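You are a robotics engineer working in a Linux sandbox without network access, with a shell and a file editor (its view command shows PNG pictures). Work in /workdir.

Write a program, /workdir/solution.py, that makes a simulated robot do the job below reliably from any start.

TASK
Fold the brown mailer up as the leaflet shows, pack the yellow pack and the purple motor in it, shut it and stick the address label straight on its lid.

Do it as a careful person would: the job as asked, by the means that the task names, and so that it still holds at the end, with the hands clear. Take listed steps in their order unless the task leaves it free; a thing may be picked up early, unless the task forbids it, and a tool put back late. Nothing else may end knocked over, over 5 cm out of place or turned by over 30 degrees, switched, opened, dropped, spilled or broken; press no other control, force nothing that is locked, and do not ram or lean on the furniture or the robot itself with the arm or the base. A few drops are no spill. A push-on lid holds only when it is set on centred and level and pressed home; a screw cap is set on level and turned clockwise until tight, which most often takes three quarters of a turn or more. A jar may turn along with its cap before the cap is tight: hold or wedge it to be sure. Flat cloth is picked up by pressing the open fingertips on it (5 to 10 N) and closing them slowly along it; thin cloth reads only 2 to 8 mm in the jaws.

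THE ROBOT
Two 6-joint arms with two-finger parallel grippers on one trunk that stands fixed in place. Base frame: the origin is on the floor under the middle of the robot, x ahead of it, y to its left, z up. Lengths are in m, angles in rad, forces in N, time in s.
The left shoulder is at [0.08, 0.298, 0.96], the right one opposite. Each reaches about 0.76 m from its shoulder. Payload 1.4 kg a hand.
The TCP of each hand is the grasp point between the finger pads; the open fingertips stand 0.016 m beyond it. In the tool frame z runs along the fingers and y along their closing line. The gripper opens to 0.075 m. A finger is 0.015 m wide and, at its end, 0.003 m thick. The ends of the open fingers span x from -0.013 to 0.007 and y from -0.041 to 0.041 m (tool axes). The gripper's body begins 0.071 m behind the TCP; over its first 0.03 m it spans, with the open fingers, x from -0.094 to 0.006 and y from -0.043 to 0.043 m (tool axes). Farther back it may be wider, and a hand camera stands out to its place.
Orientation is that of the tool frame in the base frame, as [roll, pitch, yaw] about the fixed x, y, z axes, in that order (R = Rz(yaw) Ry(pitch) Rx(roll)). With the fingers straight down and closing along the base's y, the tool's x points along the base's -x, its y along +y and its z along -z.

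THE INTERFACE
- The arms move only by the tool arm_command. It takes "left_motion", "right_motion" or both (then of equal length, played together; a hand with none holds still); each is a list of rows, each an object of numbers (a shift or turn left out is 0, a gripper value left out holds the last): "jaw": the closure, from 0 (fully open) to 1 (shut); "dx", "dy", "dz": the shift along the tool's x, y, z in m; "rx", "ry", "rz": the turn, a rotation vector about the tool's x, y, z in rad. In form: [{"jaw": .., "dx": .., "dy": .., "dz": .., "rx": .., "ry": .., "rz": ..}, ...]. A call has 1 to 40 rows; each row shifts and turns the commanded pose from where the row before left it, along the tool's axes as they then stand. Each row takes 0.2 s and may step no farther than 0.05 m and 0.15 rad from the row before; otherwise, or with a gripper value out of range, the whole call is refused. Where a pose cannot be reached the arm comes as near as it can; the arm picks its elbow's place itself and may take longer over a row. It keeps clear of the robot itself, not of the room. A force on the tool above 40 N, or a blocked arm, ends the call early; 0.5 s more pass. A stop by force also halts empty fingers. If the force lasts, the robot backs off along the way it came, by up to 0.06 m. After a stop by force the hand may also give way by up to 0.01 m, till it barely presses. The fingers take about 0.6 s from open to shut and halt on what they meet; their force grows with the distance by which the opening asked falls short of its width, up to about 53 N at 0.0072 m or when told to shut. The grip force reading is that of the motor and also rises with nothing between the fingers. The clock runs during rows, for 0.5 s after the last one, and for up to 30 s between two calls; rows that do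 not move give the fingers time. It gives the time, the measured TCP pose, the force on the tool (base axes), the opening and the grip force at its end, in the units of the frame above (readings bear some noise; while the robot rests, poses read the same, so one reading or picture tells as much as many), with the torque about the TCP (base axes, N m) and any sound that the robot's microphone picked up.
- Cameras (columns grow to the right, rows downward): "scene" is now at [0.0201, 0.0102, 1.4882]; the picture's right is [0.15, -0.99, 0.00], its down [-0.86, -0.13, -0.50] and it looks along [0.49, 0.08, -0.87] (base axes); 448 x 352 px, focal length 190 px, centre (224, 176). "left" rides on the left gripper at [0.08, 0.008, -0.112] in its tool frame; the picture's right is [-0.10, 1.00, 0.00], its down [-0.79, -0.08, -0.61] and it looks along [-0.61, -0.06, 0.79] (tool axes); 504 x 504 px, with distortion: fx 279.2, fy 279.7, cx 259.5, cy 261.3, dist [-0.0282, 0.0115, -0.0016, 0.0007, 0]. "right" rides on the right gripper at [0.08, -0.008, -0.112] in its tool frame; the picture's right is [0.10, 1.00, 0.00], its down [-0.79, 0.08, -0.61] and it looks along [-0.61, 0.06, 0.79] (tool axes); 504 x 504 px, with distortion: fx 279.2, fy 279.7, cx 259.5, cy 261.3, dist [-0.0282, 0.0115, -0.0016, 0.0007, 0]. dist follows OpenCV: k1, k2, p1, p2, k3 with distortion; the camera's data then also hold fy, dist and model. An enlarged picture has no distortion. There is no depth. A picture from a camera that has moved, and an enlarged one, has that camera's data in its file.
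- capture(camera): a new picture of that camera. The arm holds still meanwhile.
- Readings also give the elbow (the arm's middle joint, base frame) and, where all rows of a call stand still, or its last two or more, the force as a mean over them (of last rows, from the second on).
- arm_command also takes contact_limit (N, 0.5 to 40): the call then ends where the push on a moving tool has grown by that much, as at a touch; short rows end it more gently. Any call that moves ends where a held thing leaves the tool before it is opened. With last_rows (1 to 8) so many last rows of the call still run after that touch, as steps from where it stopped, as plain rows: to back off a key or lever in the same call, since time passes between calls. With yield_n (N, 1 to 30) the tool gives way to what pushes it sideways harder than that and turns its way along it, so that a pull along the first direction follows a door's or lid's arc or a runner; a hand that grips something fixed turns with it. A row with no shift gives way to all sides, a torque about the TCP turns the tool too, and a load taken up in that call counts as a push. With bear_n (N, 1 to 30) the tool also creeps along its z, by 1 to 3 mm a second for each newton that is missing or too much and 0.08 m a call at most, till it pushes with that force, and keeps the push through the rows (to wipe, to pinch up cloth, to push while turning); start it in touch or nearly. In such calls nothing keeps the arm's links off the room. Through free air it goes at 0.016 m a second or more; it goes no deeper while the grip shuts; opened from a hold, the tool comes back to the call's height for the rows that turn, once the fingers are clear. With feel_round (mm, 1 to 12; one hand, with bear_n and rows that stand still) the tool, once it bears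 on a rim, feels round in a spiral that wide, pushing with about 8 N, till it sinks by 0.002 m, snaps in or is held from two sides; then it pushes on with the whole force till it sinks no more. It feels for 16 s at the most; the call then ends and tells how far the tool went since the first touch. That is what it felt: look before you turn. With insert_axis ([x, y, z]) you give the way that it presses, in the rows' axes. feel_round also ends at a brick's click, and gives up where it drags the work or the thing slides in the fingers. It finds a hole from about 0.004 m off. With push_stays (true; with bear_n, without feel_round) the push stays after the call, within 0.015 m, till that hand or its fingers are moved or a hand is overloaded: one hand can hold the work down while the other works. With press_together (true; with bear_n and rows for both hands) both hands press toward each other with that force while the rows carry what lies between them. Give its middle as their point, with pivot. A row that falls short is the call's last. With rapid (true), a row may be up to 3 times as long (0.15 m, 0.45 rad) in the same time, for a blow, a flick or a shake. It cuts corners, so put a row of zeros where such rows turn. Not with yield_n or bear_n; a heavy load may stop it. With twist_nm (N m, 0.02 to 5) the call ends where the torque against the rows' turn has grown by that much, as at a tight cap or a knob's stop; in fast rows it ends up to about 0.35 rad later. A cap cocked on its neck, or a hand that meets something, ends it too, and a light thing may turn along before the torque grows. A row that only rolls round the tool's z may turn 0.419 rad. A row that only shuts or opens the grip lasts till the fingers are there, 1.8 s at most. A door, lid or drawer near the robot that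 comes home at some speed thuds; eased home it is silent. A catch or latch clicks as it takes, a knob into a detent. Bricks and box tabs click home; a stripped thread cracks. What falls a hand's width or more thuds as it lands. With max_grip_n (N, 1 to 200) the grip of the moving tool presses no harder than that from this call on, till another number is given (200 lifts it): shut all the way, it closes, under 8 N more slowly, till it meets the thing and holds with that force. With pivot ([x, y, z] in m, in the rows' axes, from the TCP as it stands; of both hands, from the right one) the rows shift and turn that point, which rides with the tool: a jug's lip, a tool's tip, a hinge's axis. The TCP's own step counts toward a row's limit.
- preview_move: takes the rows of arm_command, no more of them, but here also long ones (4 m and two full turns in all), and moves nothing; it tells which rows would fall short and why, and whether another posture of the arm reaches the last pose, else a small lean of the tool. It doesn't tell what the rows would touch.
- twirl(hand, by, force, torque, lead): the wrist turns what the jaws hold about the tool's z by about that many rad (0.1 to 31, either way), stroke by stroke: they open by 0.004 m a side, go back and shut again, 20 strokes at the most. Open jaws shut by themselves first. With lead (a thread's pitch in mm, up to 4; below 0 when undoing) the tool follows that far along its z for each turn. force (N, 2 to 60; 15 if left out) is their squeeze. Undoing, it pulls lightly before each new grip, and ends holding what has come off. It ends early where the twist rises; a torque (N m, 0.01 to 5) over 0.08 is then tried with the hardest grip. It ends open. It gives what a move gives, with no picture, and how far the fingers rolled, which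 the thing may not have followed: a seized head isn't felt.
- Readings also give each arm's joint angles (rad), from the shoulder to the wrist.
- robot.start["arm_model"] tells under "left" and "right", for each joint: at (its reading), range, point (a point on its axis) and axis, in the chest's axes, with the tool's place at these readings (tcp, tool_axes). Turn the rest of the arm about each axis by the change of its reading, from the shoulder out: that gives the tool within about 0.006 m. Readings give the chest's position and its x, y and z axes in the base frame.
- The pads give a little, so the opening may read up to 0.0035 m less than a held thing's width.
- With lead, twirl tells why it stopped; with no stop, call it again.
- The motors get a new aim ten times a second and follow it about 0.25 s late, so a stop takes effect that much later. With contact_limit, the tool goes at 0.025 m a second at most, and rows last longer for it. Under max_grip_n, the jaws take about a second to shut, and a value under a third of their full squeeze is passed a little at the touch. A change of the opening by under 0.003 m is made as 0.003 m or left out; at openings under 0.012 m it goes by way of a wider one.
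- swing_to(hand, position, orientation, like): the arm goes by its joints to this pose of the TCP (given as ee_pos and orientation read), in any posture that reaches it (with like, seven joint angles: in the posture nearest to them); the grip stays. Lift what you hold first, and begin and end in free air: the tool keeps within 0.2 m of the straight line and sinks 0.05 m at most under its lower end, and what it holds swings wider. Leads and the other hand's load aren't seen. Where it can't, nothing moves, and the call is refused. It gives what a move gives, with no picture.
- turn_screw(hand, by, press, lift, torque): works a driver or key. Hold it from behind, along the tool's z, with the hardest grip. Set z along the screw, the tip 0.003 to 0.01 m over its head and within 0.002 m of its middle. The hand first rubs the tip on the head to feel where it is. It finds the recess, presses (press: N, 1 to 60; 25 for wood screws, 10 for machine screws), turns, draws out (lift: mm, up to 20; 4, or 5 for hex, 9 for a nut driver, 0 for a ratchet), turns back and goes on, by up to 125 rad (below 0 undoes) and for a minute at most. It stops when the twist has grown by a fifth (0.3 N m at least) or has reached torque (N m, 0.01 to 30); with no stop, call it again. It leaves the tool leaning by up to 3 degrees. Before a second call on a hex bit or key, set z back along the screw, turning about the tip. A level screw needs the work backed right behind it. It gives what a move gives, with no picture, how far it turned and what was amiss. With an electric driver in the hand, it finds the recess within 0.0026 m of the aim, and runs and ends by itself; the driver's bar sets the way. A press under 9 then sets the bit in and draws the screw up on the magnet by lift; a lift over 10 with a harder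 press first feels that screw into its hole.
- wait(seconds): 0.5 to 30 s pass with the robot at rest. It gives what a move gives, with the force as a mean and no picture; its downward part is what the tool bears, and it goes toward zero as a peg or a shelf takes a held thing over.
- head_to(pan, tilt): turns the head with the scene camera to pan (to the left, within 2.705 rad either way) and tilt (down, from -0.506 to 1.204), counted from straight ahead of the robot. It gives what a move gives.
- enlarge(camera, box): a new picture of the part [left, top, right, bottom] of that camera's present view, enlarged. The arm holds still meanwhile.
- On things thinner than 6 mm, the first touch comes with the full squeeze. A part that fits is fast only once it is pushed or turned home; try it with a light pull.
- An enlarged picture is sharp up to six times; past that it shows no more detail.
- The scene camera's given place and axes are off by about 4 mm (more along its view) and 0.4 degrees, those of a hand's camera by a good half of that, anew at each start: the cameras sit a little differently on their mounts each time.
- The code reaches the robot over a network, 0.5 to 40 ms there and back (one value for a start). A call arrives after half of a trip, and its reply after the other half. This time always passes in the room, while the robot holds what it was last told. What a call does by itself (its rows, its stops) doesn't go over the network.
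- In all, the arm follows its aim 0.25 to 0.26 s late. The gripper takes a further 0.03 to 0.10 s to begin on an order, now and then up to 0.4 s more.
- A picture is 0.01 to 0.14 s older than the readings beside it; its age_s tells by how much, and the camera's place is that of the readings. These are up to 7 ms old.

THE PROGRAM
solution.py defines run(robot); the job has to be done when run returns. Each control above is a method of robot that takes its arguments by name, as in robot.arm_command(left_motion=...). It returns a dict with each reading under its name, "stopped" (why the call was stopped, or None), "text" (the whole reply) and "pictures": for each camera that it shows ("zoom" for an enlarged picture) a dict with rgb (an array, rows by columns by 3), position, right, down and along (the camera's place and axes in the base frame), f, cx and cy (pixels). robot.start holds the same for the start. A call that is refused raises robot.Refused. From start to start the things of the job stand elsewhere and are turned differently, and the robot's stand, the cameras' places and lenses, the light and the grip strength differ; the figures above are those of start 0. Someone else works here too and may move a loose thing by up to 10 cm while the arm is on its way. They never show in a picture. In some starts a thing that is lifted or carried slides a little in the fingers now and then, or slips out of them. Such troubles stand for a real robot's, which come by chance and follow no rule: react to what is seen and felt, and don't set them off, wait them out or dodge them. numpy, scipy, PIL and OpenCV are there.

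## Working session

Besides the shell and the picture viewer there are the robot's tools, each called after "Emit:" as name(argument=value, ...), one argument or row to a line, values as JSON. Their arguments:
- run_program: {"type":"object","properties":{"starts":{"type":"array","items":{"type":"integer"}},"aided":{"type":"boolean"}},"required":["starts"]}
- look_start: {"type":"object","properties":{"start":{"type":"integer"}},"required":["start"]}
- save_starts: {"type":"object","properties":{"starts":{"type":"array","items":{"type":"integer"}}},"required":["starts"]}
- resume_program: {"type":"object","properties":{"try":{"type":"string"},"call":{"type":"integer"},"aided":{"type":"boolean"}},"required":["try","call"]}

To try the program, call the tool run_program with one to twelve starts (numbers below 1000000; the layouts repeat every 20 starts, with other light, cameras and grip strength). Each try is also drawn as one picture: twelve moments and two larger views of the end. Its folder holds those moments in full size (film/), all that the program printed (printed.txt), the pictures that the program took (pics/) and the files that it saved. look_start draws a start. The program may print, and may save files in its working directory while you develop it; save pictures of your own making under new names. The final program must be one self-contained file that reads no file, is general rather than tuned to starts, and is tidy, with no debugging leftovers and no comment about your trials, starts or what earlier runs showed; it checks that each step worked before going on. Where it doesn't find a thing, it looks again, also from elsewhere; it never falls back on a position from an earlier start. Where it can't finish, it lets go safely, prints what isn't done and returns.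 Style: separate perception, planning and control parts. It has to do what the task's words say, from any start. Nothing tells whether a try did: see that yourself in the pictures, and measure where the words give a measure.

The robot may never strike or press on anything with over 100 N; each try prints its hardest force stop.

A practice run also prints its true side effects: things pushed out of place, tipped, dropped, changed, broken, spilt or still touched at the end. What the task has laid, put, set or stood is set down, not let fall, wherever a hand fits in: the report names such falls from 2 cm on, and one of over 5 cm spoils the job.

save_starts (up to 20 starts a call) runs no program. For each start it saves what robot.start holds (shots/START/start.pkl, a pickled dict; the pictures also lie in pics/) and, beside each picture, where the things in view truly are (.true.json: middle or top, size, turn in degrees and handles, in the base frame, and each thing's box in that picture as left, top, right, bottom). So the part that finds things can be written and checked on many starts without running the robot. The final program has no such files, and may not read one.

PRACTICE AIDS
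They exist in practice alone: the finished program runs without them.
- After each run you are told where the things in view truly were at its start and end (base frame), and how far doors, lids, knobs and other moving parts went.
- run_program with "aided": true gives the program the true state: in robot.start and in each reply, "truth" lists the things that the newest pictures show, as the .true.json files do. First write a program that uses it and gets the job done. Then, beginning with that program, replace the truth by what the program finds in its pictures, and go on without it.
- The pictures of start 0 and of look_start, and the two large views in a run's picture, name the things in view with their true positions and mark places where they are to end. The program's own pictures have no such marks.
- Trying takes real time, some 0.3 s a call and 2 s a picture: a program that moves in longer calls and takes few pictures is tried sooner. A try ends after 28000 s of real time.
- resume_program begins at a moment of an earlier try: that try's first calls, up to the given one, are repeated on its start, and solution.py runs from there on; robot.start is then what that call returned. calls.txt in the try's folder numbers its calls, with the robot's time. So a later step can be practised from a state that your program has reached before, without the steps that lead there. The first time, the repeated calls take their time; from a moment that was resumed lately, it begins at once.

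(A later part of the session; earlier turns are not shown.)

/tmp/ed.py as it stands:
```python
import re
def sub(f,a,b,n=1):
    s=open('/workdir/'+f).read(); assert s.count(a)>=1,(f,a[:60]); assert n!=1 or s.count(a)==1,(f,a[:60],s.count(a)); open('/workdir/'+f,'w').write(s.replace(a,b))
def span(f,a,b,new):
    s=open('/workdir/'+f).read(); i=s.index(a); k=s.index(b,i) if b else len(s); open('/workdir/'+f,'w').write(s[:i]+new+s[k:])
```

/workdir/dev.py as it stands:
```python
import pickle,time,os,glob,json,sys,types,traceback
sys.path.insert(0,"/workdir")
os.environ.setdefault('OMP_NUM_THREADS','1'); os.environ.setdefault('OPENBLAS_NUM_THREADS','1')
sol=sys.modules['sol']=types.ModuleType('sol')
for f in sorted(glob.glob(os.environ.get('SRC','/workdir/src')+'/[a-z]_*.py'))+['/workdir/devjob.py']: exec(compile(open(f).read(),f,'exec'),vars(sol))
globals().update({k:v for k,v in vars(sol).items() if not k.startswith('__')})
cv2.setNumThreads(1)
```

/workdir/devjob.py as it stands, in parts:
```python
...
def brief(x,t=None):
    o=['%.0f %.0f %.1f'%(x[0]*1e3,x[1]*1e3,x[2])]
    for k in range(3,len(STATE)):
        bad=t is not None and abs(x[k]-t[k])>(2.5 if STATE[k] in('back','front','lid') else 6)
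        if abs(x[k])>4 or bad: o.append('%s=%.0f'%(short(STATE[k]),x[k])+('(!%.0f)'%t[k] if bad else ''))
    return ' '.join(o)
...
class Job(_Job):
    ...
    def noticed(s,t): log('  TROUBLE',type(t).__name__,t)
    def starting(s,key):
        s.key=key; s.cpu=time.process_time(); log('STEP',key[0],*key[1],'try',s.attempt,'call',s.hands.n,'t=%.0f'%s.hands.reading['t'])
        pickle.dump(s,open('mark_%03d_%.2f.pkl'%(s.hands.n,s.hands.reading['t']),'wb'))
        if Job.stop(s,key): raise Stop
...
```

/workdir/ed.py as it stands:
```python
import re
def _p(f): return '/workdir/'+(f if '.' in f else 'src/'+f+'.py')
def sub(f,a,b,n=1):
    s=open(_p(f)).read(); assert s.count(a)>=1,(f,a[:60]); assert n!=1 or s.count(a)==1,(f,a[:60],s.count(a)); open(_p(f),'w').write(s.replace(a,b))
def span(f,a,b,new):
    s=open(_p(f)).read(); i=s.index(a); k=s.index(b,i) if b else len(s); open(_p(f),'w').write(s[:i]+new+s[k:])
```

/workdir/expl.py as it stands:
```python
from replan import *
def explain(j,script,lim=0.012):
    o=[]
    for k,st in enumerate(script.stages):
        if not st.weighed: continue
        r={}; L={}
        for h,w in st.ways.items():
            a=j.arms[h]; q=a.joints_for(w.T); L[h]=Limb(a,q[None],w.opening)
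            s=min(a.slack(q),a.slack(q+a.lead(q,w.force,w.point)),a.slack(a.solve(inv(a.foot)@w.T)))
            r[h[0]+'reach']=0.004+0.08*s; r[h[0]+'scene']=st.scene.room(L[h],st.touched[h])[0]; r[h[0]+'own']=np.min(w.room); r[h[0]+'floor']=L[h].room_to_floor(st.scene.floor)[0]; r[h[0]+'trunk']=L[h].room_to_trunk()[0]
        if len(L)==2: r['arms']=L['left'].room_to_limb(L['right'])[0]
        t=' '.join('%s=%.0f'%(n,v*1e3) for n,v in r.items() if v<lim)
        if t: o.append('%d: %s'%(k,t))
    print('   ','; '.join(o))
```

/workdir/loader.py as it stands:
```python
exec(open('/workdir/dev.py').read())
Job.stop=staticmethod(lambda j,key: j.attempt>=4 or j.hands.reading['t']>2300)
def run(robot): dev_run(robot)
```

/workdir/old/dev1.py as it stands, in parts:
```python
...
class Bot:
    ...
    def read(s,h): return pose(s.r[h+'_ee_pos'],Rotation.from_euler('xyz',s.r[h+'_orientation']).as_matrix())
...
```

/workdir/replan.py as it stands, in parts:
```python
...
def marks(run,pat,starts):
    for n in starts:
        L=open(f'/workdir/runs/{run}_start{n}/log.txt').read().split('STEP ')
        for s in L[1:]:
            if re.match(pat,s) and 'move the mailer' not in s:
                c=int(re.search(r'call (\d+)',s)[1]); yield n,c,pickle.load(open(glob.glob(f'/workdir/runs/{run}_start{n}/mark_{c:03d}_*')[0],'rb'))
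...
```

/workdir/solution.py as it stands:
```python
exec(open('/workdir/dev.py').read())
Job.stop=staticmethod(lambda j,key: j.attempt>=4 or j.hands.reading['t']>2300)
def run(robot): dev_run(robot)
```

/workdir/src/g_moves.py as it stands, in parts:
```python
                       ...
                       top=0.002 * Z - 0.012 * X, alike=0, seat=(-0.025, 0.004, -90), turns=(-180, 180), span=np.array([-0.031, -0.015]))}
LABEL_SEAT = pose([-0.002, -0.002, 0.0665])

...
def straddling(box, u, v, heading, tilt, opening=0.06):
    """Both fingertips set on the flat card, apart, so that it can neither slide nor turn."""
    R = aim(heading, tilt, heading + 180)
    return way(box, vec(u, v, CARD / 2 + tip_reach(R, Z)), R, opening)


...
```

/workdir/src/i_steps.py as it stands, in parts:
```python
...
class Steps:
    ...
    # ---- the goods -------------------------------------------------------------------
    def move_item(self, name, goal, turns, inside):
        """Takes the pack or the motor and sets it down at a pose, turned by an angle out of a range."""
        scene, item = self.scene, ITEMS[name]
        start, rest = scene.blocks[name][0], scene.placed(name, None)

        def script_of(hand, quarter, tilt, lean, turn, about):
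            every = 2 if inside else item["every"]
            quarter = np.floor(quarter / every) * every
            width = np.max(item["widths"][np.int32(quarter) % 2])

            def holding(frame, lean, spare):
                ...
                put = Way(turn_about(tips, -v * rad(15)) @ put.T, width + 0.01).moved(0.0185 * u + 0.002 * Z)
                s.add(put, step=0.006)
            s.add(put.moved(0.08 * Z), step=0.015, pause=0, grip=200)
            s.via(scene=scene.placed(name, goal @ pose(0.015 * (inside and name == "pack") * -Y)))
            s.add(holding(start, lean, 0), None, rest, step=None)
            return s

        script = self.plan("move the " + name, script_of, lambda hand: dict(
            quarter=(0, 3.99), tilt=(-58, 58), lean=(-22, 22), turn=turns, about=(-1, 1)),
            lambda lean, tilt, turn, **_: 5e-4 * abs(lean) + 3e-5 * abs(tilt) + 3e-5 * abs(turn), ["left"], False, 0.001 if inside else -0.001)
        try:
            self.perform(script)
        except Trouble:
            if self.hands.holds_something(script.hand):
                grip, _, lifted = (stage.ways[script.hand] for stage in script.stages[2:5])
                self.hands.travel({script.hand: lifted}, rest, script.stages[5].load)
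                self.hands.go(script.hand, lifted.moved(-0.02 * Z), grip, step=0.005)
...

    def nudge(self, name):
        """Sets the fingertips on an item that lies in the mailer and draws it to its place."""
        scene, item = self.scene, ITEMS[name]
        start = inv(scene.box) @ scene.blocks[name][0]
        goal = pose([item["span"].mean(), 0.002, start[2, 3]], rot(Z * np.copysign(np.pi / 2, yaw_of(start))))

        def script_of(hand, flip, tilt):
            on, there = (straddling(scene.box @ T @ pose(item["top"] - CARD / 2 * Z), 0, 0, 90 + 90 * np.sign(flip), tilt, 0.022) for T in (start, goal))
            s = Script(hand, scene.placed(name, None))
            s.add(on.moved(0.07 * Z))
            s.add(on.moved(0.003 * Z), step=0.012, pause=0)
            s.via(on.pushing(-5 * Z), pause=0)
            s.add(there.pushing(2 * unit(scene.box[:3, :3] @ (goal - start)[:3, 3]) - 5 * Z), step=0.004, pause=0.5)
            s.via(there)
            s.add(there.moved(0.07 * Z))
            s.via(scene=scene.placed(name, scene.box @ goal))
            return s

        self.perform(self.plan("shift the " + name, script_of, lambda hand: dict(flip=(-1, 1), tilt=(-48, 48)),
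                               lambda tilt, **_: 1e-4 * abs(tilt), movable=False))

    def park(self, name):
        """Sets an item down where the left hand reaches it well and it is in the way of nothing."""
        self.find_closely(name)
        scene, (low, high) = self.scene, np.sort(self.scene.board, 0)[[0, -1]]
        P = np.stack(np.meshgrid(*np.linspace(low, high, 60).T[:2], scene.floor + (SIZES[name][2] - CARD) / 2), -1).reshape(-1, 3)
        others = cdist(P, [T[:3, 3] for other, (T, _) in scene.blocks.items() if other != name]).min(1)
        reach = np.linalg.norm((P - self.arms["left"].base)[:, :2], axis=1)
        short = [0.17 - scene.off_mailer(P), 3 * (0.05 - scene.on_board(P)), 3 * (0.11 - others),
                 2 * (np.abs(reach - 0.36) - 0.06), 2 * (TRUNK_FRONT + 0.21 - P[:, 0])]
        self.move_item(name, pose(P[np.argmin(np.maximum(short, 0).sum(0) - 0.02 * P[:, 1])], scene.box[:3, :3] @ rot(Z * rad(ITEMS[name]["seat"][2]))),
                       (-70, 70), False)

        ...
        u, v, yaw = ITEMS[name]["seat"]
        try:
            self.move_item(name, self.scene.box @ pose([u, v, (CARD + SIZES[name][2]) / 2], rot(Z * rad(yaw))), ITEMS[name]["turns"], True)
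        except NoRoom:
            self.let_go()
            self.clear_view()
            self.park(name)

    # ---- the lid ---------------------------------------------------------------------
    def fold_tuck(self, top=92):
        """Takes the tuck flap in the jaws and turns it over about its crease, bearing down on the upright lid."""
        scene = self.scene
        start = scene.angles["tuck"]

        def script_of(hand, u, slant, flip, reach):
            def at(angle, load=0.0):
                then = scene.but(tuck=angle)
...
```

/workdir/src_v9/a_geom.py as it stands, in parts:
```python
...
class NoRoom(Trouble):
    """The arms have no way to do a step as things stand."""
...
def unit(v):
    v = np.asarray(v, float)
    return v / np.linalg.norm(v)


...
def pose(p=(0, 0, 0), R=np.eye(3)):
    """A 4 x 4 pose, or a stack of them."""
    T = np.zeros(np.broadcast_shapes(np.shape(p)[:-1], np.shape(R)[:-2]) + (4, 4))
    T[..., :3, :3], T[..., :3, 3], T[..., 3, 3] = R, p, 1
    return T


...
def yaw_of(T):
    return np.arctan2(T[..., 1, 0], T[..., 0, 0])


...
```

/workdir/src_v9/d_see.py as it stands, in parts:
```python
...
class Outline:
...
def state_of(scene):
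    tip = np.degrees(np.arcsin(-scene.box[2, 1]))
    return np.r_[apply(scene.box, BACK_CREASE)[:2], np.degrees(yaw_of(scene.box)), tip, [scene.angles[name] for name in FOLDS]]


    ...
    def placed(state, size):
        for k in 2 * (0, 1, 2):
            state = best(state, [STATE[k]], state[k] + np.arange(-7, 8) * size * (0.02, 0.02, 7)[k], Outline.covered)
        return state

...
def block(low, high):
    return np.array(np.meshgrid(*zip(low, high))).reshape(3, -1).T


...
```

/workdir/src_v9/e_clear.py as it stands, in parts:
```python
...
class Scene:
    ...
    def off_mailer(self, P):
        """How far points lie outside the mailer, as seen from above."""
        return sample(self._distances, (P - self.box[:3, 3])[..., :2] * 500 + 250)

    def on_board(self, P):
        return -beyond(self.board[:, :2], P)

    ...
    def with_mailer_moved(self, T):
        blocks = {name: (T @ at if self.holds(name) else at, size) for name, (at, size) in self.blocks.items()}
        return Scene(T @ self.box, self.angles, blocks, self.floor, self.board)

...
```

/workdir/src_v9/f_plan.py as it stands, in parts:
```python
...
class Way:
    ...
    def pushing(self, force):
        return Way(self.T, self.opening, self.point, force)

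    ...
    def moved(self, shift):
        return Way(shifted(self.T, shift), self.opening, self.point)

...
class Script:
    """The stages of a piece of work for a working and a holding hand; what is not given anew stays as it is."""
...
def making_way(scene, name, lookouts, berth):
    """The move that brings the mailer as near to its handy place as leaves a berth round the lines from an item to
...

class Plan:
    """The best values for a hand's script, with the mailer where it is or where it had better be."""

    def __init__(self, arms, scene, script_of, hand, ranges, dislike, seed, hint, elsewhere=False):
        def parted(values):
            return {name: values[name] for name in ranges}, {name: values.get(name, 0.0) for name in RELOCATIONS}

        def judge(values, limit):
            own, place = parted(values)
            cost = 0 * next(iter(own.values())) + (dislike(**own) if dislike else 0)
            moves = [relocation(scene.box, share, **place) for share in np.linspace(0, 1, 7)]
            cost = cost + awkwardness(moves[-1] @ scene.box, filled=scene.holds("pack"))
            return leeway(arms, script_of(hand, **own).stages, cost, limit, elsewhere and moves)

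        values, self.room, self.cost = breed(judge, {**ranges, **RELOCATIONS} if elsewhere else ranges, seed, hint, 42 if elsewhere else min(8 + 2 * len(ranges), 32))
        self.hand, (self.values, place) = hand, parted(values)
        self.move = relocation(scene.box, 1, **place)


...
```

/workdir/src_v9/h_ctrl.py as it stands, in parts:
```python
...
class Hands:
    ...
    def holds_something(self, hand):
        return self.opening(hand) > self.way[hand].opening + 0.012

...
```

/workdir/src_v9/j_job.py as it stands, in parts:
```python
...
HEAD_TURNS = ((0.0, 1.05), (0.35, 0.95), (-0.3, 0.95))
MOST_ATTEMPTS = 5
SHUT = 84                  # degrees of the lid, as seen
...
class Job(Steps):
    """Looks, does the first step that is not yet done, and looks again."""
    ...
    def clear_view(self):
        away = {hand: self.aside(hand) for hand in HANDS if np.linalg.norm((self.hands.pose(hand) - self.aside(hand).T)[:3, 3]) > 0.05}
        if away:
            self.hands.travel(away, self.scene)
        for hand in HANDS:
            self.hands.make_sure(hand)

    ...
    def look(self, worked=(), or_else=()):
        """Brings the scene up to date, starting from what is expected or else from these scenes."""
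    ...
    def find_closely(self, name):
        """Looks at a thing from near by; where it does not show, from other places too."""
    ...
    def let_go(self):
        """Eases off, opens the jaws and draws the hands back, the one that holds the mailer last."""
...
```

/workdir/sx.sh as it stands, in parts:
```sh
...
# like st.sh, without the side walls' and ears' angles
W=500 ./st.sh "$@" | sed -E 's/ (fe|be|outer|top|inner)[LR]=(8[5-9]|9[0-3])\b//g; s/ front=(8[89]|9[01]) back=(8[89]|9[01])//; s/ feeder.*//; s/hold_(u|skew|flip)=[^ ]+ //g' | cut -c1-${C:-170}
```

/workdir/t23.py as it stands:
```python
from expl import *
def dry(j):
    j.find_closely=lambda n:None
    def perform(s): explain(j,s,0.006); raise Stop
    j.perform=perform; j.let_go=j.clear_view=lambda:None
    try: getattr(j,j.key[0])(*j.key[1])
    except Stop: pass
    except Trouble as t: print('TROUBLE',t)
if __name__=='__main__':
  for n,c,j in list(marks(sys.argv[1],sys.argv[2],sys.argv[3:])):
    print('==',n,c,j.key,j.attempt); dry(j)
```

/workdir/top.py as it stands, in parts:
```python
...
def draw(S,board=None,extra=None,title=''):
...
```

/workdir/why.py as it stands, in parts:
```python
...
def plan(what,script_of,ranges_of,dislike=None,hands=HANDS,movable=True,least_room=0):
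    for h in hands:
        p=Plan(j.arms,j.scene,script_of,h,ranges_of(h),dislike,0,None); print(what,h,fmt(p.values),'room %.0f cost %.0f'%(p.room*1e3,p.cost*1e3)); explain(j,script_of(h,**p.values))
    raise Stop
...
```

```bash
cd /workdir && cat > /tmp/e.py <<'E'
import sys; sys.path.insert(0,'/workdir')
from ed import *
span('i_steps','''    def nudge(self, name):''','''    # ---- the lid ---''','''    def draw(self, name, goal, opening, turns):
        """Sets the fingertips on an item, turned against it by an angle out of a range, and draws it to a pose."""
        scene, start = self.scene, self.scene.blocks[name][0]

        def script_of(hand, flip, turn, tilt):
            on, there = (straddling(T @ pose(ITEMS[name]["top"] - CARD / 2 * Z), 0, 0, turn + 90 + 90 * np.sign(flip), tilt, opening)
                         for T in (start, goal))
            s = Script(hand, scene.placed(name, None))
            s.add(on.moved(0.07 * Z))
            s.add(on.moved(0.003 * Z), step=0.012, pause=0)
            s.via(on.pushing(-5 * Z), pause=0)
            s.add(there.pushing(2 * unit((goal - start)[:3, 3]) - 5 * Z), step=0.004, pause=0.5)
            s.via(there)
            s.add(there.moved(0.07 * Z))
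            s.via(scene=scene.placed(name, goal))
            return s

        self.perform(self.plan("shift the " + name, script_of, lambda hand: dict(flip=(-1, 1), turn=turns, tilt=(-58, 58)),
                               lambda tilt, **_: 1e-4 * abs(tilt), movable=False))

    def nudge(self, name):
        """Draws an item that lies in the mailer to its place."""
        start = inv(self.scene.box) @ self.scene.blocks[name][0]
        goal = pose([ITEMS[name]["span"].mean(), 0.002, start[2, 3]], rot(Z * np.copysign(np.pi / 2, yaw_of(start))))
        self.draw(name, self.scene.box @ goal, 0.022, (0, 0))

    def pack(self, name):
        """Brings the mailer to where it can be filled, shut and labelled, and puts an item in. Where one grip cannot
        take it there, the item is set down at a handier place; where no grip reaches it, it is drawn nearer."""
        move = making_way(self.scene, name, (self.eyes.whole.T[:3, 3], self.arms["left"].base + 0.6 * Z), 0.055 + 0.025 * self.attempt)
        if move is not None and self.relocations[name, self.attempt] < 2:
            self.relocations[name, self.attempt] += 1
            with suppress(NoRoom):
                self.carry(move)
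                raise Postponed
        u, v, yaw = ITEMS[name]["seat"]
        seat = self.scene.box @ pose([u, v, (CARD + SIZES[name][2]) / 2], rot(Z * rad(yaw)))
        parked = lambda within: parking_place(self.scene, name, self.arms["left"].base, within)
        for inside in (True, False):
            self.find_closely(name)
            with suppress(NoRoom):
                return self.move_item(name, *((seat, ITEMS[name]["turns"]) if inside else (pose(parked(1.0), seat[:3, :3]), (-70, 70))), inside)
            self.let_go()
            self.clear_view()
        self.draw(name, pose(parked(0.1), self.scene.blocks[name][0][:3, :3]), 0.0, (-90, 90))

''')
sub('f_plan','''class Plan:''','''def parking_place(scene, name, foot, within):
    """A place near an item at which the arm with this foot reaches it well and it is in the way of nothing."""
    low, high = np.sort(scene.board, 0)[[0, -1]]
    P = np.stack(np.meshgrid(*np.linspace(low, high, 60).T[:2], scene.floor + (SIZES[name][2] - CARD) / 2), -1).reshape(-1, 3)
    P = P[np.linalg.norm(P - scene.blocks[name][0][:3, 3], axis=1) < within]
    others = cdist(P, [T[:3, 3] for other, (T, _) in scene.blocks.items() if other != name]).min(1)
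    reach = np.linalg.norm((P - foot)[:, :2], axis=1)
    short = [0.17 - scene.off_mailer(P), 3 * (0.05 - scene.on_board(P)), 3 * (0.11 - others),
             2 * (np.abs(reach - 0.36) - 0.06), 2 * (TRUNK_FRONT + 0.21 - P[:, 0])]
    return P[np.argmin(np.maximum(short, 0).sum(0) - 0.02 * P[:, 1])]


class Plan:''')
sub('f_plan','''    P = P[np.linalg.norm(P - scene.blocks[name][0][:3, 3], axis=1) < within]
''','')
sub('f_plan','''2 * (TRUNK_FRONT + 0.21 - P[:, 0])]
    return P''','''2 * (TRUNK_FRONT + 0.21 - P[:, 0]),
             10 * (np.linalg.norm(P - scene.blocks[name][0][:3, 3], axis=1) - within)]
    return P''')
E
python /tmp/e.py; cat > t25.py <<'E'
from t23 import *
n,c,j=list(marks('091','pack motor try 0',[53043]))[0]
S=j.scene; print(brief(state_of(S))[:20],S.board[:,:2].round(2).tolist())
for x,y,yaw in ((0.645,0.179,65),(0.69,0.3,90),(0.73,0.2,80),(0.26,0.3,120),(0.25,0.36,112)):
    j.scene=S.placed('motor',pose([x,y,S.floor+(SIZES['motor'][2]-CARD)/2],rot(Z*rad(yaw)))); print('==',x,y,yaw); j.relocations.clear()
    def carry(m): j.scene=j.scene.with_mailer_moved(m); print('  carry',brief(state_of(j.scene))[:14])
    j.carry=carry
    for k in range(3):
        r=dict(j.relocations); dry(j)
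        if r==dict(j.relocations): break
E
python t25.py | grep -v TROUBLE | cut -c1-150
```

```text
429 -37 -90.1 front= [[0.28, -0.44], [0.69, -0.45], [0.69, 0.4], [0.28, 0.4]]
== 0.645 0.179 65
  carry 451 -0 -90.0 f
  plan move the motor left quarter=3.08 tilt=58 lean=14.7 turn=58 about=-0.723 room -243 cost 46731 -140s 
  plan move the motor left quarter=3.99 tilt=58 lean=14.7 turn=-70 about=0.199 room -243 cost 47104 1s 
  plan shift the motor left flip=-0.907 turn=-76.5 tilt=30.8 room 18 cost 3 0s 
    
== 0.69 0.3 90
  carry 471 20 -90.0 f
  plan move the motor left quarter=3.36 tilt=20.5 lean=22 turn=-107 about=0.225 room -703 cost 947502 1s 
  plan move the motor left quarter=3.78 tilt=20.5 lean=22 turn=-64.5 about=0.4 room -703 cost 947501 1s 
  plan shift the motor left flip=-1 turn=-90 tilt=39.2 room 18 cost 4 0s 
    
== 0.73 0.2 80
  carry 471 20 -90.0 f
  plan move the motor left quarter=2.85 tilt=27.7 lean=22 turn=-111 about=-0.26 room -1051 cost 3273974 1s 
  plan move the motor left quarter=2.45 tilt=27.7 lean=22 turn=-69.1 about=-0.537 room -1051 cost 3273973 1s 
  plan shift the motor left flip=-0.978 turn=-80 tilt=52.8 room 4 cost 26 0s 
    0: lscene=4; 1: lscene=4
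== 0.26 0.3 120
  carry 471 20 -90.0 f
  plan move the motor left quarter=0.0666 tilt=22.4 lean=14.3 turn=0.89 about=0.989 room -4 cost 59 1s 
  plan move the motor left quarter=3.58 tilt=12 lean=-10.3 turn=-59.4 about=0.242 room 6 cost 16 1s 
    
== 0.25 0.36 112
  carry 471 20 -90.0 f
  plan move the motor left quarter=0.0909 tilt=22.5 lean=14.4 turn=0.314 about=0.661 room 2 cost 45 1s 
    4: lscene=4 ltrunk=4; 13: lscene=4
```

```bash
cd /workdir && sed -i 's/^MOST_ATTEMPTS = 5/MOST_ATTEMPTS = 6/' src/j_job.py && cat > drag.py <<'E'
exec(open('/workdir/loader.py').read())
def work(s):
    for name in ('motor','pack','motor'):
        s.attempt,s.script=0,None; s.starting(('draw',(name,))); s.find_closely(name)
        goal=pose(parking_place(s.scene,name,s.arms['left'].base,0.1),s.scene.blocks[name][0][:3,:3]); log('  goal',goal[:2,3])
        try: s.draw(name,goal,0.0,(-90,90))
        except Trouble as t: s.noticed(t); s.let_go()
        s.look()
Job.work=work
E
cp drag.py solution.py
```

```text
(no output)
```

Emit:
run_program(
  starts=[55205,55218,55243],
  aided=true,
)

```text
start 55205: the program ran to its end; ended at 145 s after 95 calls; force stops 0; side effects: none; picture: runs/094_start55205/film.png
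truly, at the start (base frame, m): brown mailer middle [0.429, 0.019, 0.75], turned -107.0 degrees; yellow pack middle [0.436, 0.324, 0.762], turned 61.0 degrees; brown mailer inside top [0.433, 0.018, 0.752], turned -107.0 degrees; purple motor middle [0.647, 0.181, 0.767], turned -150.0 degrees; address label middle [0.461, -0.305, 0.824], turned -90.0 degrees; brown mailer right front ear middle [0.321, -0.055, 0.75], turned to -0.0 degrees (shut 90.0, open 0.0); brown mailer right wall top middle [0.386, -0.126, 0.75], turned to -0.0 degrees (shut 90.0, open 0.0); brown mailer right inner wall middle [0.376, -0.16, 0.75], turned to -0.0 degrees (shut 90.0, open 0.0); brown mailer left front ear middle [0.379, 0.141, 0.75], turned to -0.0 degrees (shut 90.0, open 0.0); brown mailer right outer wall middle [0.396, -0.092, 0.75], turned to 0.0 degrees (shut 90.0, open 0.0); brown mailer front wall middle [0.349, 0.043, 0.75], turned to 0.0 degrees (shut 90.0, open 0.0); brown mailer left outer wall middle [0.462, 0.131, 0.75], turned to -0.0 degrees (shut 90.0, open 0.0); brown mailer right back ear middle [0.479, -0.102, 0.75], turned to 0.0 degrees (shut 90.0, open 0.0); brown mailer left wall top middle [0.473, 0.165, 0.75], turned to -0.0 degrees (shut 90.0, open 0.0); brown mailer left inner wall middle [0.483, 0.199, 0.75], turned to -0.0 degrees (shut 90.0, open 0.0); brown mailer back wall middle [0.51, -0.005, 0.75], turned to -0.0 degrees (shut 90.0, open 0.0)
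truly, at the end (base frame, m): brown mailer middle [0.429, 0.019, 0.75], turned -107.0 degrees; yellow pack middle [0.435, 0.325, 0.762], turned 61.0 degrees; brown mailer inside top [0.433, 0.018, 0.752], turned -107.0 degrees; purple motor middle [0.652, 0.181, 0.767], turned -145.0 degrees; address label middle [0.461, -0.305, 0.824], turned -90.0 degrees; label feeder middle [0.504, -0.305, 0.786], turned -90.0 degrees; brown mailer right inner wall middle [0.376, -0.16, 0.75], turned to -0.0 degrees (shut 90.0, open 0.0); brown mailer right wall top middle [0.386, -0.126, 0.75], turned to -0.0 degrees (shut 90.0, open 0.0)
truly, parts that move: brown mailer right front ear turns from 90 (shut) to 0 (open) degrees: -0 at the start, -0 to -0 on the way, -0 at the end; brown mailer right wall top turns from 90 (shut) to 0 (open) degrees: -0 at the start, -0 to -0 on the way, -0 at the end; brown mailer right inner wall turns from 90 (shut) to 0 (open) degrees: -0 at the start, -0 to -0 on the way, -0 at the end; brown mailer left front ear turns from 90 (shut) to 0 (open) degrees: -0 at the start, -0 to -0 on the way, 0 at the end; brown mailer right outer wall turns from 90 (shut) to 0 (open) degrees: 0 at the start, 0 to 0 on the way, 0 at the end; brown mailer front wall turns from 90 (shut) to 0 (open) degrees: 0 at the start, 0 to 0 on the way, 0 at the end; brown mailer left outer wall turns from 90 (shut) to 0 (open) degrees: -0 at the start, -0 to -0 on the way, 0 at the end; brown mailer right back ear turns from 90 (shut) to 0 (open) degrees: 0 at the start, 0 to 0 on the way, 0 at the end
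DONE ('draw', ('motor',))

start 55218: the program ran to its end; ended at 133 s after 95 calls; force stops 0; side effects: none; picture: runs/094_start55218/film.png
truly, at the start (base frame, m): brown mailer middle [0.456, -0.061, 0.75], turned -90.0 degrees; yellow pack middle [0.659, 0.127, 0.762], turned 132.0 degrees; brown mailer inside top [0.46, -0.061, 0.752], turned -90.0 degrees; purple motor middle [0.438, 0.282, 0.767], turned -167.0 degrees; address label middle [0.461, -0.376, 0.824], turned -90.0 degrees; brown mailer right front ear middle [0.374, -0.164, 0.75], turned to -0.0 degrees (shut 90.0, open 0.0); brown mailer left front ear middle [0.373, 0.041, 0.75], turned to -0.0 degrees (shut 90.0, open 0.0); brown mailer front wall middle [0.373, -0.061, 0.75], turned to 0.0 degrees (shut 90.0, open 0.0); brown mailer left inner wall middle [0.455, 0.126, 0.75], turned to -0.0 degrees (shut 90.0, open 0.0); brown mailer left wall top middle [0.456, 0.091, 0.75], turned to -0.0 degrees (shut 90.0, open 0.0); brown mailer left outer wall middle [0.456, 0.055, 0.75], turned to -0.0 degrees (shut 90.0, open 0.0); brown mailer right outer wall middle [0.457, -0.177, 0.75], turned to 0.0 degrees (shut 90.0, open 0.0); brown mailer right wall top middle [0.457, -0.213, 0.75], turned to -0.0 degrees (shut 90.0, open 0.0); brown mailer right inner wall middle [0.457, -0.248, 0.75], turned to -0.0 degrees (shut 90.0, open 0.0); brown mailer left back ear middle [0.538, 0.042, 0.75], turned to 0.0 degrees (shut 90.0, open 0.0); brown mailer right back ear middle [0.54, -0.163, 0.75], turned to 0.0 degrees (shut 90.0, open 0.0)
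truly, at the end (base frame, m): brown mailer middle [0.456, -0.061, 0.75], turned -90.0 degrees; yellow pack middle [0.637, 0.144, 0.762], turned 131.0 degrees; brown mailer inside top [0.46, -0.061, 0.752], turned -90.0 degrees; purple motor middle [0.432, 0.287, 0.767], turned -158.0 degrees; address label middle [0.461, -0.376, 0.824], turned -90.0 degrees; label feeder middle [0.504, -0.376, 0.786], turned -90.0 degrees; brown mailer right inner wall middle [0.457, -0.248, 0.75], turned to -0.0 degrees (shut 90.0, open 0.0); brown mailer right wall top middle [0.457, -0.213, 0.75], turned to -0.0 degrees (shut 90.0, open 0.0); brown mailer right front ear middle [0.374, -0.164, 0.75], turned to 0.0 degrees (shut 90.0, open 0.0); brown mailer right outer wall middle [0.457, -0.177, 0.75], turned to 0.0 degrees (shut 90.0, open 0.0)
truly, parts that move: brown mailer right front ear turns from 90 (shut) to 0 (open) degrees: -0 at the start, -0 to -0 on the way, 0 at the end; brown mailer left front ear turns from 90 (shut) to 0 (open) degrees: -0 at the start, -0 to -0 on the way, -0 at the end; brown mailer front wall turns from 90 (shut) to 0 (open) degrees: 0 at the start, 0 to 0 on the way, 0 at the end; brown mailer left inner wall turns from 90 (shut) to 0 (open) degrees: -0 at the start, -0 to -0 on the way, -0 at the end; brown mailer left wall top turns from 90 (shut) to 0 (open) degrees: -0 at the start, -0 to -0 on the way, -0 at the end; brown mailer left outer wall turns from 90 (shut) to 0 (open) degrees: -0 at the start, -0 to -0 on the way, -0 at the end; brown mailer right outer wall turns from 90 (shut) to 0 (open) degrees: 0 at the start, 0 to 0 on the way, 0 at the end; brown mailer right wall top turns from 90 (shut) to 0 (open) degrees: -0 at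 the start, -0 to -0 on the way, -0 at the end
DONE ('draw', ('motor',))

start 55243: the program ran to its end; ended at 152 s after 95 calls; force stops 0; side effects: none; picture: runs/094_start55243/film.png
truly, at the start (base frame, m): brown mailer middle [0.415, -0.01, 0.75], turned -90.0 degrees; yellow pack middle [0.58, 0.354, 0.762], turned -41.0 degrees; brown mailer inside top [0.419, -0.01, 0.752], turned -90.0 degrees; purple motor middle [0.569, 0.187, 0.767], turned 68.0 degrees; address label middle [0.418, -0.325, 0.824], turned -90.0 degrees; brown mailer right front ear middle [0.332, -0.113, 0.75], turned to -0.0 degrees (shut 90.0, open 0.0); brown mailer right outer wall middle [0.415, -0.126, 0.75], turned to 0.0 degrees (shut 90.0, open 0.0); brown mailer right wall top middle [0.415, -0.162, 0.75], turned to -0.0 degrees (shut 90.0, open 0.0); brown mailer front wall middle [0.331, -0.01, 0.75], turned to 0.0 degrees (shut 90.0, open 0.0); brown mailer right inner wall middle [0.415, -0.197, 0.75], turned to -0.0 degrees (shut 90.0, open 0.0); brown mailer right back ear middle [0.498, -0.113, 0.75], turned to 0.0 degrees (shut 90.0, open 0.0); brown mailer left front ear middle [0.332, 0.093, 0.75], turned to -0.0 degrees (shut 90.0, open 0.0); parcel board middle [0.49, -0.01, 0.744], turned -90.0 degrees; brown mailer back wall middle [0.499, -0.01, 0.75], turned to -0.0 degrees (shut 90.0, open 0.0); label feeder middle [0.461, -0.325, 0.786], turned -90.0 degrees; brown mailer left outer wall middle [0.415, 0.106, 0.75], turned to -0.0 degrees (shut 90.0, open 0.0)
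truly, at the end (base frame, m): brown mailer middle [0.415, -0.01, 0.75], turned -90.0 degrees; yellow pack middle [0.576, 0.291, 0.762], turned -39.0 degrees; brown mailer inside top [0.419, -0.01, 0.752], turned -90.0 degrees; purple motor middle [0.572, 0.188, 0.767], turned 72.0 degrees; address label middle [0.418, -0.325, 0.824], turned -90.0 degrees; label feeder middle [0.461, -0.325, 0.786], turned -90.0 degrees; brown mailer right inner wall middle [0.415, -0.197, 0.75], turned to -0.0 degrees (shut 90.0, open 0.0); brown mailer right wall top middle [0.415, -0.162, 0.75], turned to -0.0 degrees (shut 90.0, open 0.0); brown mailer right front ear middle [0.332, -0.113, 0.75], turned to 0.0 degrees (shut 90.0, open 0.0); brown mailer right outer wall middle [0.415, -0.126, 0.75], turned to 0.0 degrees (shut 90.0, open 0.0); model lighthouse middle [0.59, -0.76, 0.866], turned -90.0 degrees
truly, parts that move: brown mailer right front ear turns from 90 (shut) to 0 (open) degrees: -0 at the start, -0 to -0 on the way, 0 at the end; brown mailer right outer wall turns from 90 (shut) to 0 (open) degrees: 0 at the start, 0 to 0 on the way, 0 at the end; brown mailer right wall top turns from 90 (shut) to 0 (open) degrees: -0 at the start, -0 to -0 on the way, -0 at the end; brown mailer front wall turns from 90 (shut) to 0 (open) degrees: 0 at the start, 0 to 0 on the way, 0 at the end; brown mailer right inner wall turns from 90 (shut) to 0 (open) degrees: -0 at the start, -0 to -0 on the way, -0 at the end; brown mailer right back ear turns from 90 (shut) to 0 (open) degrees: 0 at the start, 0 to 0 on the way, 0 at the end; brown mailer left front ear turns from 90 (shut) to 0 (open) degrees: -0 at the start, -0 to -0 on the way, 0 at the end; brown mailer back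 wall turns from 90 (shut) to 0 (open) degrees: -0 at the start, -0 to -0 on the way, 0 at the end
DONE ('draw', ('motor',))
```

```bash
cd /workdir && cp loader.py solution.py; for d in runs/094_*; do echo "== $d"; sed -n '/STEP/,$p' $d/log.txt | grep -vE '^     [1245] |close' | sed -E 's/feeder.*//; s/\([^)]*\)//g' | cut -c1-110 | head -18; done
```

```text
== runs/094_start55205
STEP draw motor try 0 call 62 t=86
  goal [0.5651 0.2487]
  plan shift the motor left flip=1 turn=-37.7 tilt=36.2 room 18 cost 5 1s 
     3 c69 l o0 e[-18, 2, -20] F[1, -2, 2] | 478 4 -107.0
     6 c70 l o0 e[-1, -1, -4] F[3, 0, -1] | 478 4 -107.0
  look p72 472 6 -106.4  | pack 428 323 60  motor 639 181 -150  
STEP draw pack try 0 call 73 t=106
  goal [0.3814 0.3778]
  plan shift the pack left flip=-0.17 turn=28.8 tilt=1.24e-07 room 30 cost 1 0s 
     3 c80 l o0 e[-16, 6, -12] F[0, 0, -1] | 478 4 -107.0
     6 c81 l o0 e[-2, 0, -2] F[0, 0, -1] | 478 4 -107.0
  look p83 471 6 -106.4  | pack 427 324 58  motor 639 181 -150  
STEP draw motor try 0 call 84 t=124
  goal [0.5651 0.2487]
  plan shift the motor left flip=0.749 turn=-40.2 tilt=36.5 room 18 cost 5 0s 
     3 c91 l o0 e[-17, -1, -19] F[2, -2, 2] | 478 4 -107.0
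     6 c92 l o0 e[-1, -1, -4] F[0, 1, 0] | 478 4 -107.0
  look p94 472 6 -106.4  | pack 428 323 60  motor 641 181 -146  
== runs/094_start55218
STEP draw motor try 0 call 62 t=79
  goal [0.3833 0.3034]
  plan shift the motor left flip=0.798 turn=-15.6 tilt=-1.86e-09 room 30 cost 1 1s 
     3 c69 l o0 e[-18, 2, -12] F[1, 0, 0] | 508 -61 -90.0
     6 c70 l o0 e[0, 0, -3] F[0, 0, 0] | 508 -61 -90.0
  look p72 507 -62 -90.1  | pack 658 123 130  motor 436 282 -163  
STEP draw pack try 0 call 73 t=96
  goal [0.5839 0.189 ]
  plan shift the pack left flip=1 turn=32.3 tilt=38.4 room 18 cost 5 0s 
     3 c80 l o0 e[-21, 3, -25] F[1, -1, 1] | 508 -61 -90.0
     6 c81 l o0 e[-1, 0, -5] F[0, -1, -1] | 508 -61 -90.0
  look p83 507 -62 -90.1 front=3 feR=4  | pack 636 141 130  motor 437 282 -164  
STEP draw motor try 0 call 84 t=116
  goal [0.3833 0.3034]
  plan shift the motor left flip=0.798 turn=-15.6 tilt=-1.86e-09 room 30 cost 1 1s 
     3 c91 l o0 e[-12, 2, -6] F[-1, 0, 1] | 508 -61 -90.0
     6 c92 l o0 e[-2, 0, -4] F[0, -1, -1] | 508 -61 -90.0
  look p94 507 -62 -90.2 front=3  | pack 636 141 130  motor 432 284 -158  
== runs/094_start55243
STEP draw motor try 0 call 62 t=89
  goal [0.4831 0.2361]
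  plan shift the motor left flip=-0.58 turn=33.9 tilt=-3.39 room 17 cost 1 1s 
     3 c69 l o0 e[-25, 8, -20] F[1, 0, 0] | 466 -10 -90.0
     6 c70 l o0 e[-2, 0, -4] F[0, 0, 0] | 466 -10 -90.0
  look p72 460 -15 -90.3 front=3  | pack 574 345 141  motor 566 183 75  
STEP draw pack try 0 call 73 t=109
  goal [0.4761 0.3508]
  plan shift the pack left flip=-0.502 turn=-18.7 tilt=-5.42 room 18 cost 1 0s 
     3 c80 l o0 e[-30, -3, -21] F[1, 0, 1] | 466 -10 -90.0
     6 c81 l o0 e[0, -1, -4] F[1, 0, 0] | 466 -10 -90.0
  look p83 460 -15 -90.3 front=3  | pack 569 283 145  motor 566 183 75  
STEP draw motor try 0 call 84 t=130
  goal [0.4761 0.2217]
  plan shift the motor left flip=-1 turn=29 tilt=-4.41 room 17 cost 1 1s 
     3 c91 l o0 e[-27, 6, -20] F[2, 0, 1] | 466 -10 -90.0
     6 c92 l o0 e[-1, -1, -5] F[0, 0, -1] | 466 -10 -90.0
  look p94 460 -15 -90.3 front=3  | pack 570 283 139  motor 567 183 70  
```

```bash
cd /workdir && cat > /tmp/e.py <<'E'
import sys; sys.path.insert(0,'/workdir')
from ed import *
old=open('/workdir/src_v9/i_steps.py').read()
nudge=old[old.index('    def nudge(self, name):'):old.index('    def park(self, name):')]
span('i_steps','''    def draw(self, name, goal''','''    # ---- the lid ---''',nudge+'''    def put_in(self, name):
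        u, v, yaw = ITEMS[name]["seat"]
        self.move_item(name, ITEMS[name], self.scene.box @ pose([u, v, (CARD + SIZES[name][2]) / 2], rot(Z * rad(yaw))), True)

    def park(self, name, **manner):
        """Sets an item down where the left hand reaches it well."""
        goal = pose(parking_place(self.scene, name, self.arms["left"].base), self.scene.box[:3, :3] @ rot(Z * rad(ITEMS[name]["seat"][2])))
        self.move_item(name, {**ITEMS[name], "turns": (-70, 70), **manner}, goal, False)

    def fetch(self, name):
        self.park(name, **FAR_GRIPS[name])

    def pack(self, name):
        """Brings the mailer to where it can be filled, shut and labelled, and puts an item in or else at a handier place."""
        move = making_way(self.scene, name, (self.eyes.whole.T[:3, 3], self.arms["left"].base + 0.6 * Z), 0.055 + 0.025 * self.attempt)
        if move is not None and self.relocations[name, self.attempt] < 2:
            self.relocations[name, self.attempt] += 1
            with suppress(NoRoom):
                self.carry(move)
                raise Postponed
        for handle in (self.put_in, self.park, self.fetch):
            self.find_closely(name)
            with suppress(NoRoom):
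                return handle(name)
            self.let_go()
            self.clear_view()
        raise NoRoom(f"the {name} is out of reach")

''')
sub('i_steps','''    def move_item(self, name, goal, turns, inside):
        """Takes the pack or the motor and sets it down at a pose, turned by an angle out of a range."""
        scene, item = self.scene, ITEMS[name]''','''    def move_item(self, name, item, goal, inside):
        """Takes the pack or the motor, in a manner as given in ITEMS, and sets it down at a pose."""
        scene = self.scene''')
sub('i_steps','turn=turns, about','turn=item["turns"], about')
sub('f_plan','''def parking_place(scene, name, foot, within):
    """A place near an item at which''','''def parking_place(scene, name, foot):
    """A place for an item at which''')
sub('f_plan',''',
             10 * (np.linalg.norm(P - scene.blocks[name][0][:3, 3], axis=1) - within)]''',']')
sub('g_moves','''LABEL_SEAT =''','''# Far out the hand cannot turn freely; then it takes the pack askew and the motor by its shaft.
FAR_GRIPS = {"pack": dict(widths=np.array([0.056, 0.056]), every=0.05, spared=block(-SIZES["pack"] / 2, SIZES["pack"] / 2)),
             "motor": dict(grip=(-0.026, 0, 0.014), widths=np.array([0.01, 0.01]), every=0.05, spared=MOTOR_BODY)}
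LABEL_SEAT =''')
E
python /tmp/e.py; sed -i "s/^for x,y,yaw in .*/for nm,x,y,yaw in (('motor',0.645,0.179,65),('motor',0.69,0.3,90),('motor',0.72,0.2,80),('pack',0.72,0.3,45),('pack',0.72,0.12,30)):/; s/S.placed('motor',pose(\[x,y,S.floor+(SIZES\['motor'\]/S.placed(nm,pose([x,y,S.floor+(SIZES[nm]/; s/j.relocations.clear()/j.relocations.clear(); j.key=('pack',(nm,)); j.scene.board=S.board+[.05,0,0]/" t25.py; python t25.py | grep -v TROUBLE | cut -c1-150
```

```text
429 -37 -90.1 front= [[0.28, -0.44], [0.69, -0.45], [0.69, 0.4], [0.28, 0.4]]
== 0.645 0.179 65
  carry 451 -0 -90.0 f
  plan move the motor left quarter=3.08 tilt=58 lean=14.7 turn=58 about=-0.723 room -243 cost 46731 -140s 
  plan move the motor left quarter=3.75 tilt=58 lean=14.7 turn=-70 about=0.853 room -243 cost 47102 1s 
  plan move the motor left quarter=1.07 tilt=28.9 lean=-0.0199 turn=-0.0106 about=-0.746 room 20 cost 1 1s 
    
== 0.69 0.3 90
  carry 471 20 -90.0 f
  plan move the motor left quarter=3.36 tilt=20.5 lean=22 turn=-107 about=0.225 room -703 cost 947502 1s 
  plan move the motor left quarter=2.77 tilt=20.5 lean=22 turn=-64.5 about=-0.205 room -703 cost 947501 1s 
  plan move the motor left quarter=0.989 tilt=38.3 lean=-0.00462 turn=0.0901 about=0.434 room 20 cost 2 1s 
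    
== 0.72 0.2 80
  carry 471 20 -90.0 f
  plan move the motor left quarter=3.75 tilt=26.7 lean=22 turn=-111 about=0.648 room -962 cost 2466917 1s 
  plan move the motor left quarter=3.68 tilt=26.7 lean=22 turn=-68.5 about=-0.159 room -962 cost 2466916 1s 
  plan move the motor left quarter=0.918 tilt=47.5 lean=-0.00883 turn=0.238 about=0.748 room 20 cost 2 1s 
    
== 0.72 0.3 45
  carry 471 20 -90.0 f
  plan move the pack left quarter=3.41 tilt=53.9 lean=16.5 turn=0 about=-0.83 room -17 cost 622 1s 
  plan move the pack left quarter=1.72 tilt=55.9 lean=-2.83 turn=-2.88 about=0.821 room -19 cost 345 1s 
  plan move the pack left quarter=1.42 tilt=47 lean=0.207 turn=0.138 about=-0.109 room 8 cost 15 1s 
    
== 0.72 0.12 30
  carry 451 -0 -90.0 f
  plan move the pack left quarter=0.646 tilt=-49.3 lean=-0.387 turn=0 about=-0.0939 room -23 cost 2017 1s 
  plan move the pack left quarter=0.0459 tilt=-51.4 lean=-1.94 turn=60 about=-0.326 room -25 cost 2000 1s 
  plan move the pack left quarter=1.8 tilt=51.6 lean=-1.11 turn=-7.3 about=-1 room 4 cost 53 1s 
    2: lreach=6 lown=6; 8: lown=4; 11: lreach=6 lown=6
```

```bash
cd /workdir && grep -n "holds_something" src/*.py | cut -c1-140; sed -i 's/self.way\[hand\].opening + 0.012$/self.way[hand].opening + 0.004/' src/h_ctrl.py; grep -n "opening + 0.004" src/h_ctrl.py; cat > drag.py <<'E'
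exec(open('/workdir/loader.py').read())
def work(s):
    for name in ('motor','pack','motor'):
        s.attempt,s.script=0,None; s.starting(('fetch',(name,))); s.find_closely(name)
        try: s.fetch(name)
        except Trouble as t: s.noticed(t); s.let_go()
        s.look()
Job.work=work
E
cp drag.py solution.py; sed -n 185,200p src/h_ctrl.py
```

```text
src/h_ctrl.py:31:    def holds_something(self, hand):
src/h_ctrl.py:195:        self._play(aims, carrying=load is not None and any(map(self.holds_something, goals)))
src/i_steps.py:600:            if self.hands.holds_something(script.hand):
32:        return self.opening(hand) > self.way[hand].opening + 0.004
            a, b = (Limb(self.arms[hand], paths[hand][np.clip(time - late, 0, len(paths[hand]) - 1)], FULL_OPENING)
                    for hand, late in zip(order, (0, delay)))
            room = a.room_to_limb(b)
            if room.min() >= min(0.03, room[0] - 0.002, room[-1] - 0.002):
                break
            delay += 3
        aims = {hand: [(self.arms[hand].solve(self.commanded[hand]), self.way[hand].opening)] * late
                + [(q, goals[hand].opening) for q in paths[hand]] for hand, late in zip(order, (0, delay))}
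        for hand in goals:
            self.way[hand], self.bias[hand] = goals[hand], np.zeros(3)
        self._play(aims, carrying=load is not None and any(map(self.holds_something, goals)))


# ======================================================================================
# Control: taking pictures
# ======================================================================================
```

Emit:
run_program(
  starts=[55205,55218],
  aided=true,
)

```text
start 55205: the program ran to its end; ended at 164 s after 131 calls; force stops 0; side effects: none; picture: runs/095_start55205/film.png
truly, at the start (base frame, m): brown mailer middle [0.429, 0.019, 0.75], turned -107.0 degrees; yellow pack middle [0.436, 0.324, 0.762], turned 61.0 degrees; brown mailer inside top [0.433, 0.018, 0.752], turned -107.0 degrees; purple motor middle [0.647, 0.181, 0.767], turned -150.0 degrees; address label middle [0.461, -0.305, 0.824], turned -90.0 degrees; brown mailer right front ear middle [0.321, -0.055, 0.75], turned to -0.0 degrees (shut 90.0, open 0.0); brown mailer right wall top middle [0.386, -0.126, 0.75], turned to -0.0 degrees (shut 90.0, open 0.0); brown mailer right inner wall middle [0.376, -0.16, 0.75], turned to -0.0 degrees (shut 90.0, open 0.0); brown mailer left front ear middle [0.379, 0.141, 0.75], turned to -0.0 degrees (shut 90.0, open 0.0); brown mailer right outer wall middle [0.396, -0.092, 0.75], turned to 0.0 degrees (shut 90.0, open 0.0); brown mailer front wall middle [0.349, 0.043, 0.75], turned to 0.0 degrees (shut 90.0, open 0.0); brown mailer left outer wall middle [0.462, 0.131, 0.75], turned to -0.0 degrees (shut 90.0, open 0.0); brown mailer right back ear middle [0.479, -0.102, 0.75], turned to 0.0 degrees (shut 90.0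, open 0.0); brown mailer left wall top middle [0.473, 0.165, 0.75], turned to -0.0 degrees (shut 90.0, open 0.0); brown mailer left inner wall middle [0.483, 0.199, 0.75], turned to -0.0 degrees (shut 90.0, open 0.0); brown mailer back wall middle [0.51, -0.005, 0.75], turned to -0.0 degrees (shut 90.0, open 0.0)
truly, at the end (base frame, m): brown mailer middle [0.429, 0.019, 0.75], turned -107.0 degrees; yellow pack middle [0.479, 0.372, 0.762], turned 163.0 degrees; brown mailer inside top [0.433, 0.018, 0.752], turned -107.0 degrees; purple motor middle [0.368, 0.377, 0.767], turned 156.0 degrees; address label middle [0.461, -0.305, 0.824], turned -90.0 degrees; label feeder middle [0.504, -0.305, 0.786], turned -90.0 degrees; brown mailer right inner wall middle [0.376, -0.16, 0.75], turned to -0.0 degrees (shut 90.0, open 0.0); brown mailer right wall top middle [0.386, -0.126, 0.75], turned to -0.0 degrees (shut 90.0, open 0.0)
truly, parts that move: brown mailer right front ear turns from 90 (shut) to 0 (open) degrees: -0 at the start, -0 to -0 on the way, -0 at the end; brown mailer right wall top turns from 90 (shut) to 0 (open) degrees: -0 at the start, -0 to -0 on the way, -0 at the end; brown mailer right inner wall turns from 90 (shut) to 0 (open) degrees: -0 at the start, -0 to -0 on the way, -0 at the end; brown mailer left front ear turns from 90 (shut) to 0 (open) degrees: -0 at the start, -0 to -0 on the way, -0 at the end; brown mailer right outer wall turns from 90 (shut) to 0 (open) degrees: 0 at the start, 0 to 0 on the way, 0 at the end; brown mailer front wall turns from 90 (shut) to 0 (open) degrees: 0 at the start, 0 to 0 on the way, 0 at the end; brown mailer left outer wall turns from 90 (shut) to 0 (open) degrees: -0 at the start, -0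 to -0 on the way, -0 at the end; brown mailer right back ear turns from 90 (shut) to 0 (open) degrees: 0 at the start, 0 to 0 on the way, 0 at the end
DONE ('fetch', ('motor',))

start 55218: the program ran to its end; ended at 150 s after 129 calls; force stops 0; side effects: none; picture: runs/095_start55218/film.png
truly, at the start (base frame, m): brown mailer middle [0.456, -0.061, 0.75], turned -90.0 degrees; yellow pack middle [0.659, 0.127, 0.762], turned 132.0 degrees; brown mailer inside top [0.46, -0.061, 0.752], turned -90.0 degrees; purple motor middle [0.438, 0.282, 0.767], turned -167.0 degrees; address label middle [0.461, -0.376, 0.824], turned -90.0 degrees; brown mailer right front ear middle [0.374, -0.164, 0.75], turned to -0.0 degrees (shut 90.0, open 0.0); brown mailer left front ear middle [0.373, 0.041, 0.75], turned to -0.0 degrees (shut 90.0, open 0.0); brown mailer front wall middle [0.373, -0.061, 0.75], turned to 0.0 degrees (shut 90.0, open 0.0); brown mailer left inner wall middle [0.455, 0.126, 0.75], turned to -0.0 degrees (shut 90.0, open 0.0); brown mailer left wall top middle [0.456, 0.091, 0.75], turned to -0.0 degrees (shut 90.0, open 0.0); brown mailer left outer wall middle [0.456, 0.055, 0.75], turned to -0.0 degrees (shut 90.0, open 0.0); brown mailer right outer wall middle [0.457, -0.177, 0.75], turned to 0.0 degrees (shut 90.0, open 0.0); brown mailer right wall top middle [0.457, -0.213, 0.75], turned to -0.0 degrees (shut 90.0, open 0.0); brown mailer right inner wall middle [0.457, -0.248, 0.75], turned to -0.0 degrees (shut 90.0, open 0.0); brown mailer left back ear middle [0.538, 0.042, 0.75], turned to 0.0 degrees (shut 90.0, open 0.0); brown mailer right back ear middle [0.54, -0.163, 0.75], turned to 0.0 degrees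 (shut 90.0, open 0.0)
truly, at the end (base frame, m): brown mailer middle [0.456, -0.061, 0.75], turned -90.0 degrees; yellow pack middle [0.489, 0.305, 0.762], turned -159.0 degrees; brown mailer inside top [0.46, -0.061, 0.752], turned -90.0 degrees; purple motor middle [0.382, 0.305, 0.767], turned 177.0 degrees; address label middle [0.461, -0.376, 0.824], turned -90.0 degrees; label feeder middle [0.504, -0.376, 0.786], turned -90.0 degrees; brown mailer right inner wall middle [0.457, -0.248, 0.75], turned to -0.0 degrees (shut 90.0, open 0.0); brown mailer right wall top middle [0.457, -0.213, 0.75], turned to -0.0 degrees (shut 90.0, open 0.0); brown mailer right front ear middle [0.374, -0.164, 0.75], turned to -0.0 degrees (shut 90.0, open 0.0); brown mailer right outer wall middle [0.457, -0.177, 0.75], turned to 0.0 degrees (shut 90.0, open 0.0)
truly, parts that move: brown mailer right front ear turns from 90 (shut) to 0 (open) degrees: -0 at the start, -0 to -0 on the way, -0 at the end; brown mailer left front ear turns from 90 (shut) to 0 (open) degrees: -0 at the start, -0 to -0 on the way, -0 at the end; brown mailer front wall turns from 90 (shut) to 0 (open) degrees: 0 at the start, 0 to 0 on the way, 0 at the end; brown mailer left inner wall turns from 90 (shut) to 0 (open) degrees: -0 at the start, -0 to -0 on the way, -0 at the end; brown mailer left wall top turns from 90 (shut) to 0 (open) degrees: -0 at the start, -0 to -0 on the way, -0 at the end; brown mailer left outer wall turns from 90 (shut) to 0 (open) degrees: -0 at the start, -0 to -0 on the way, -0 at the end; brown mailer right outer wall turns from 90 (shut) to 0 (open) degrees: 0 at the start, 0 to 0 on the way, 0 at the end; brown mailer right wall top turns from 90 (shut) to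 0 (open) degrees: -0 at the start, -0 to -0 on the way, -0 at the end
DONE ('fetch', ('motor',))
```

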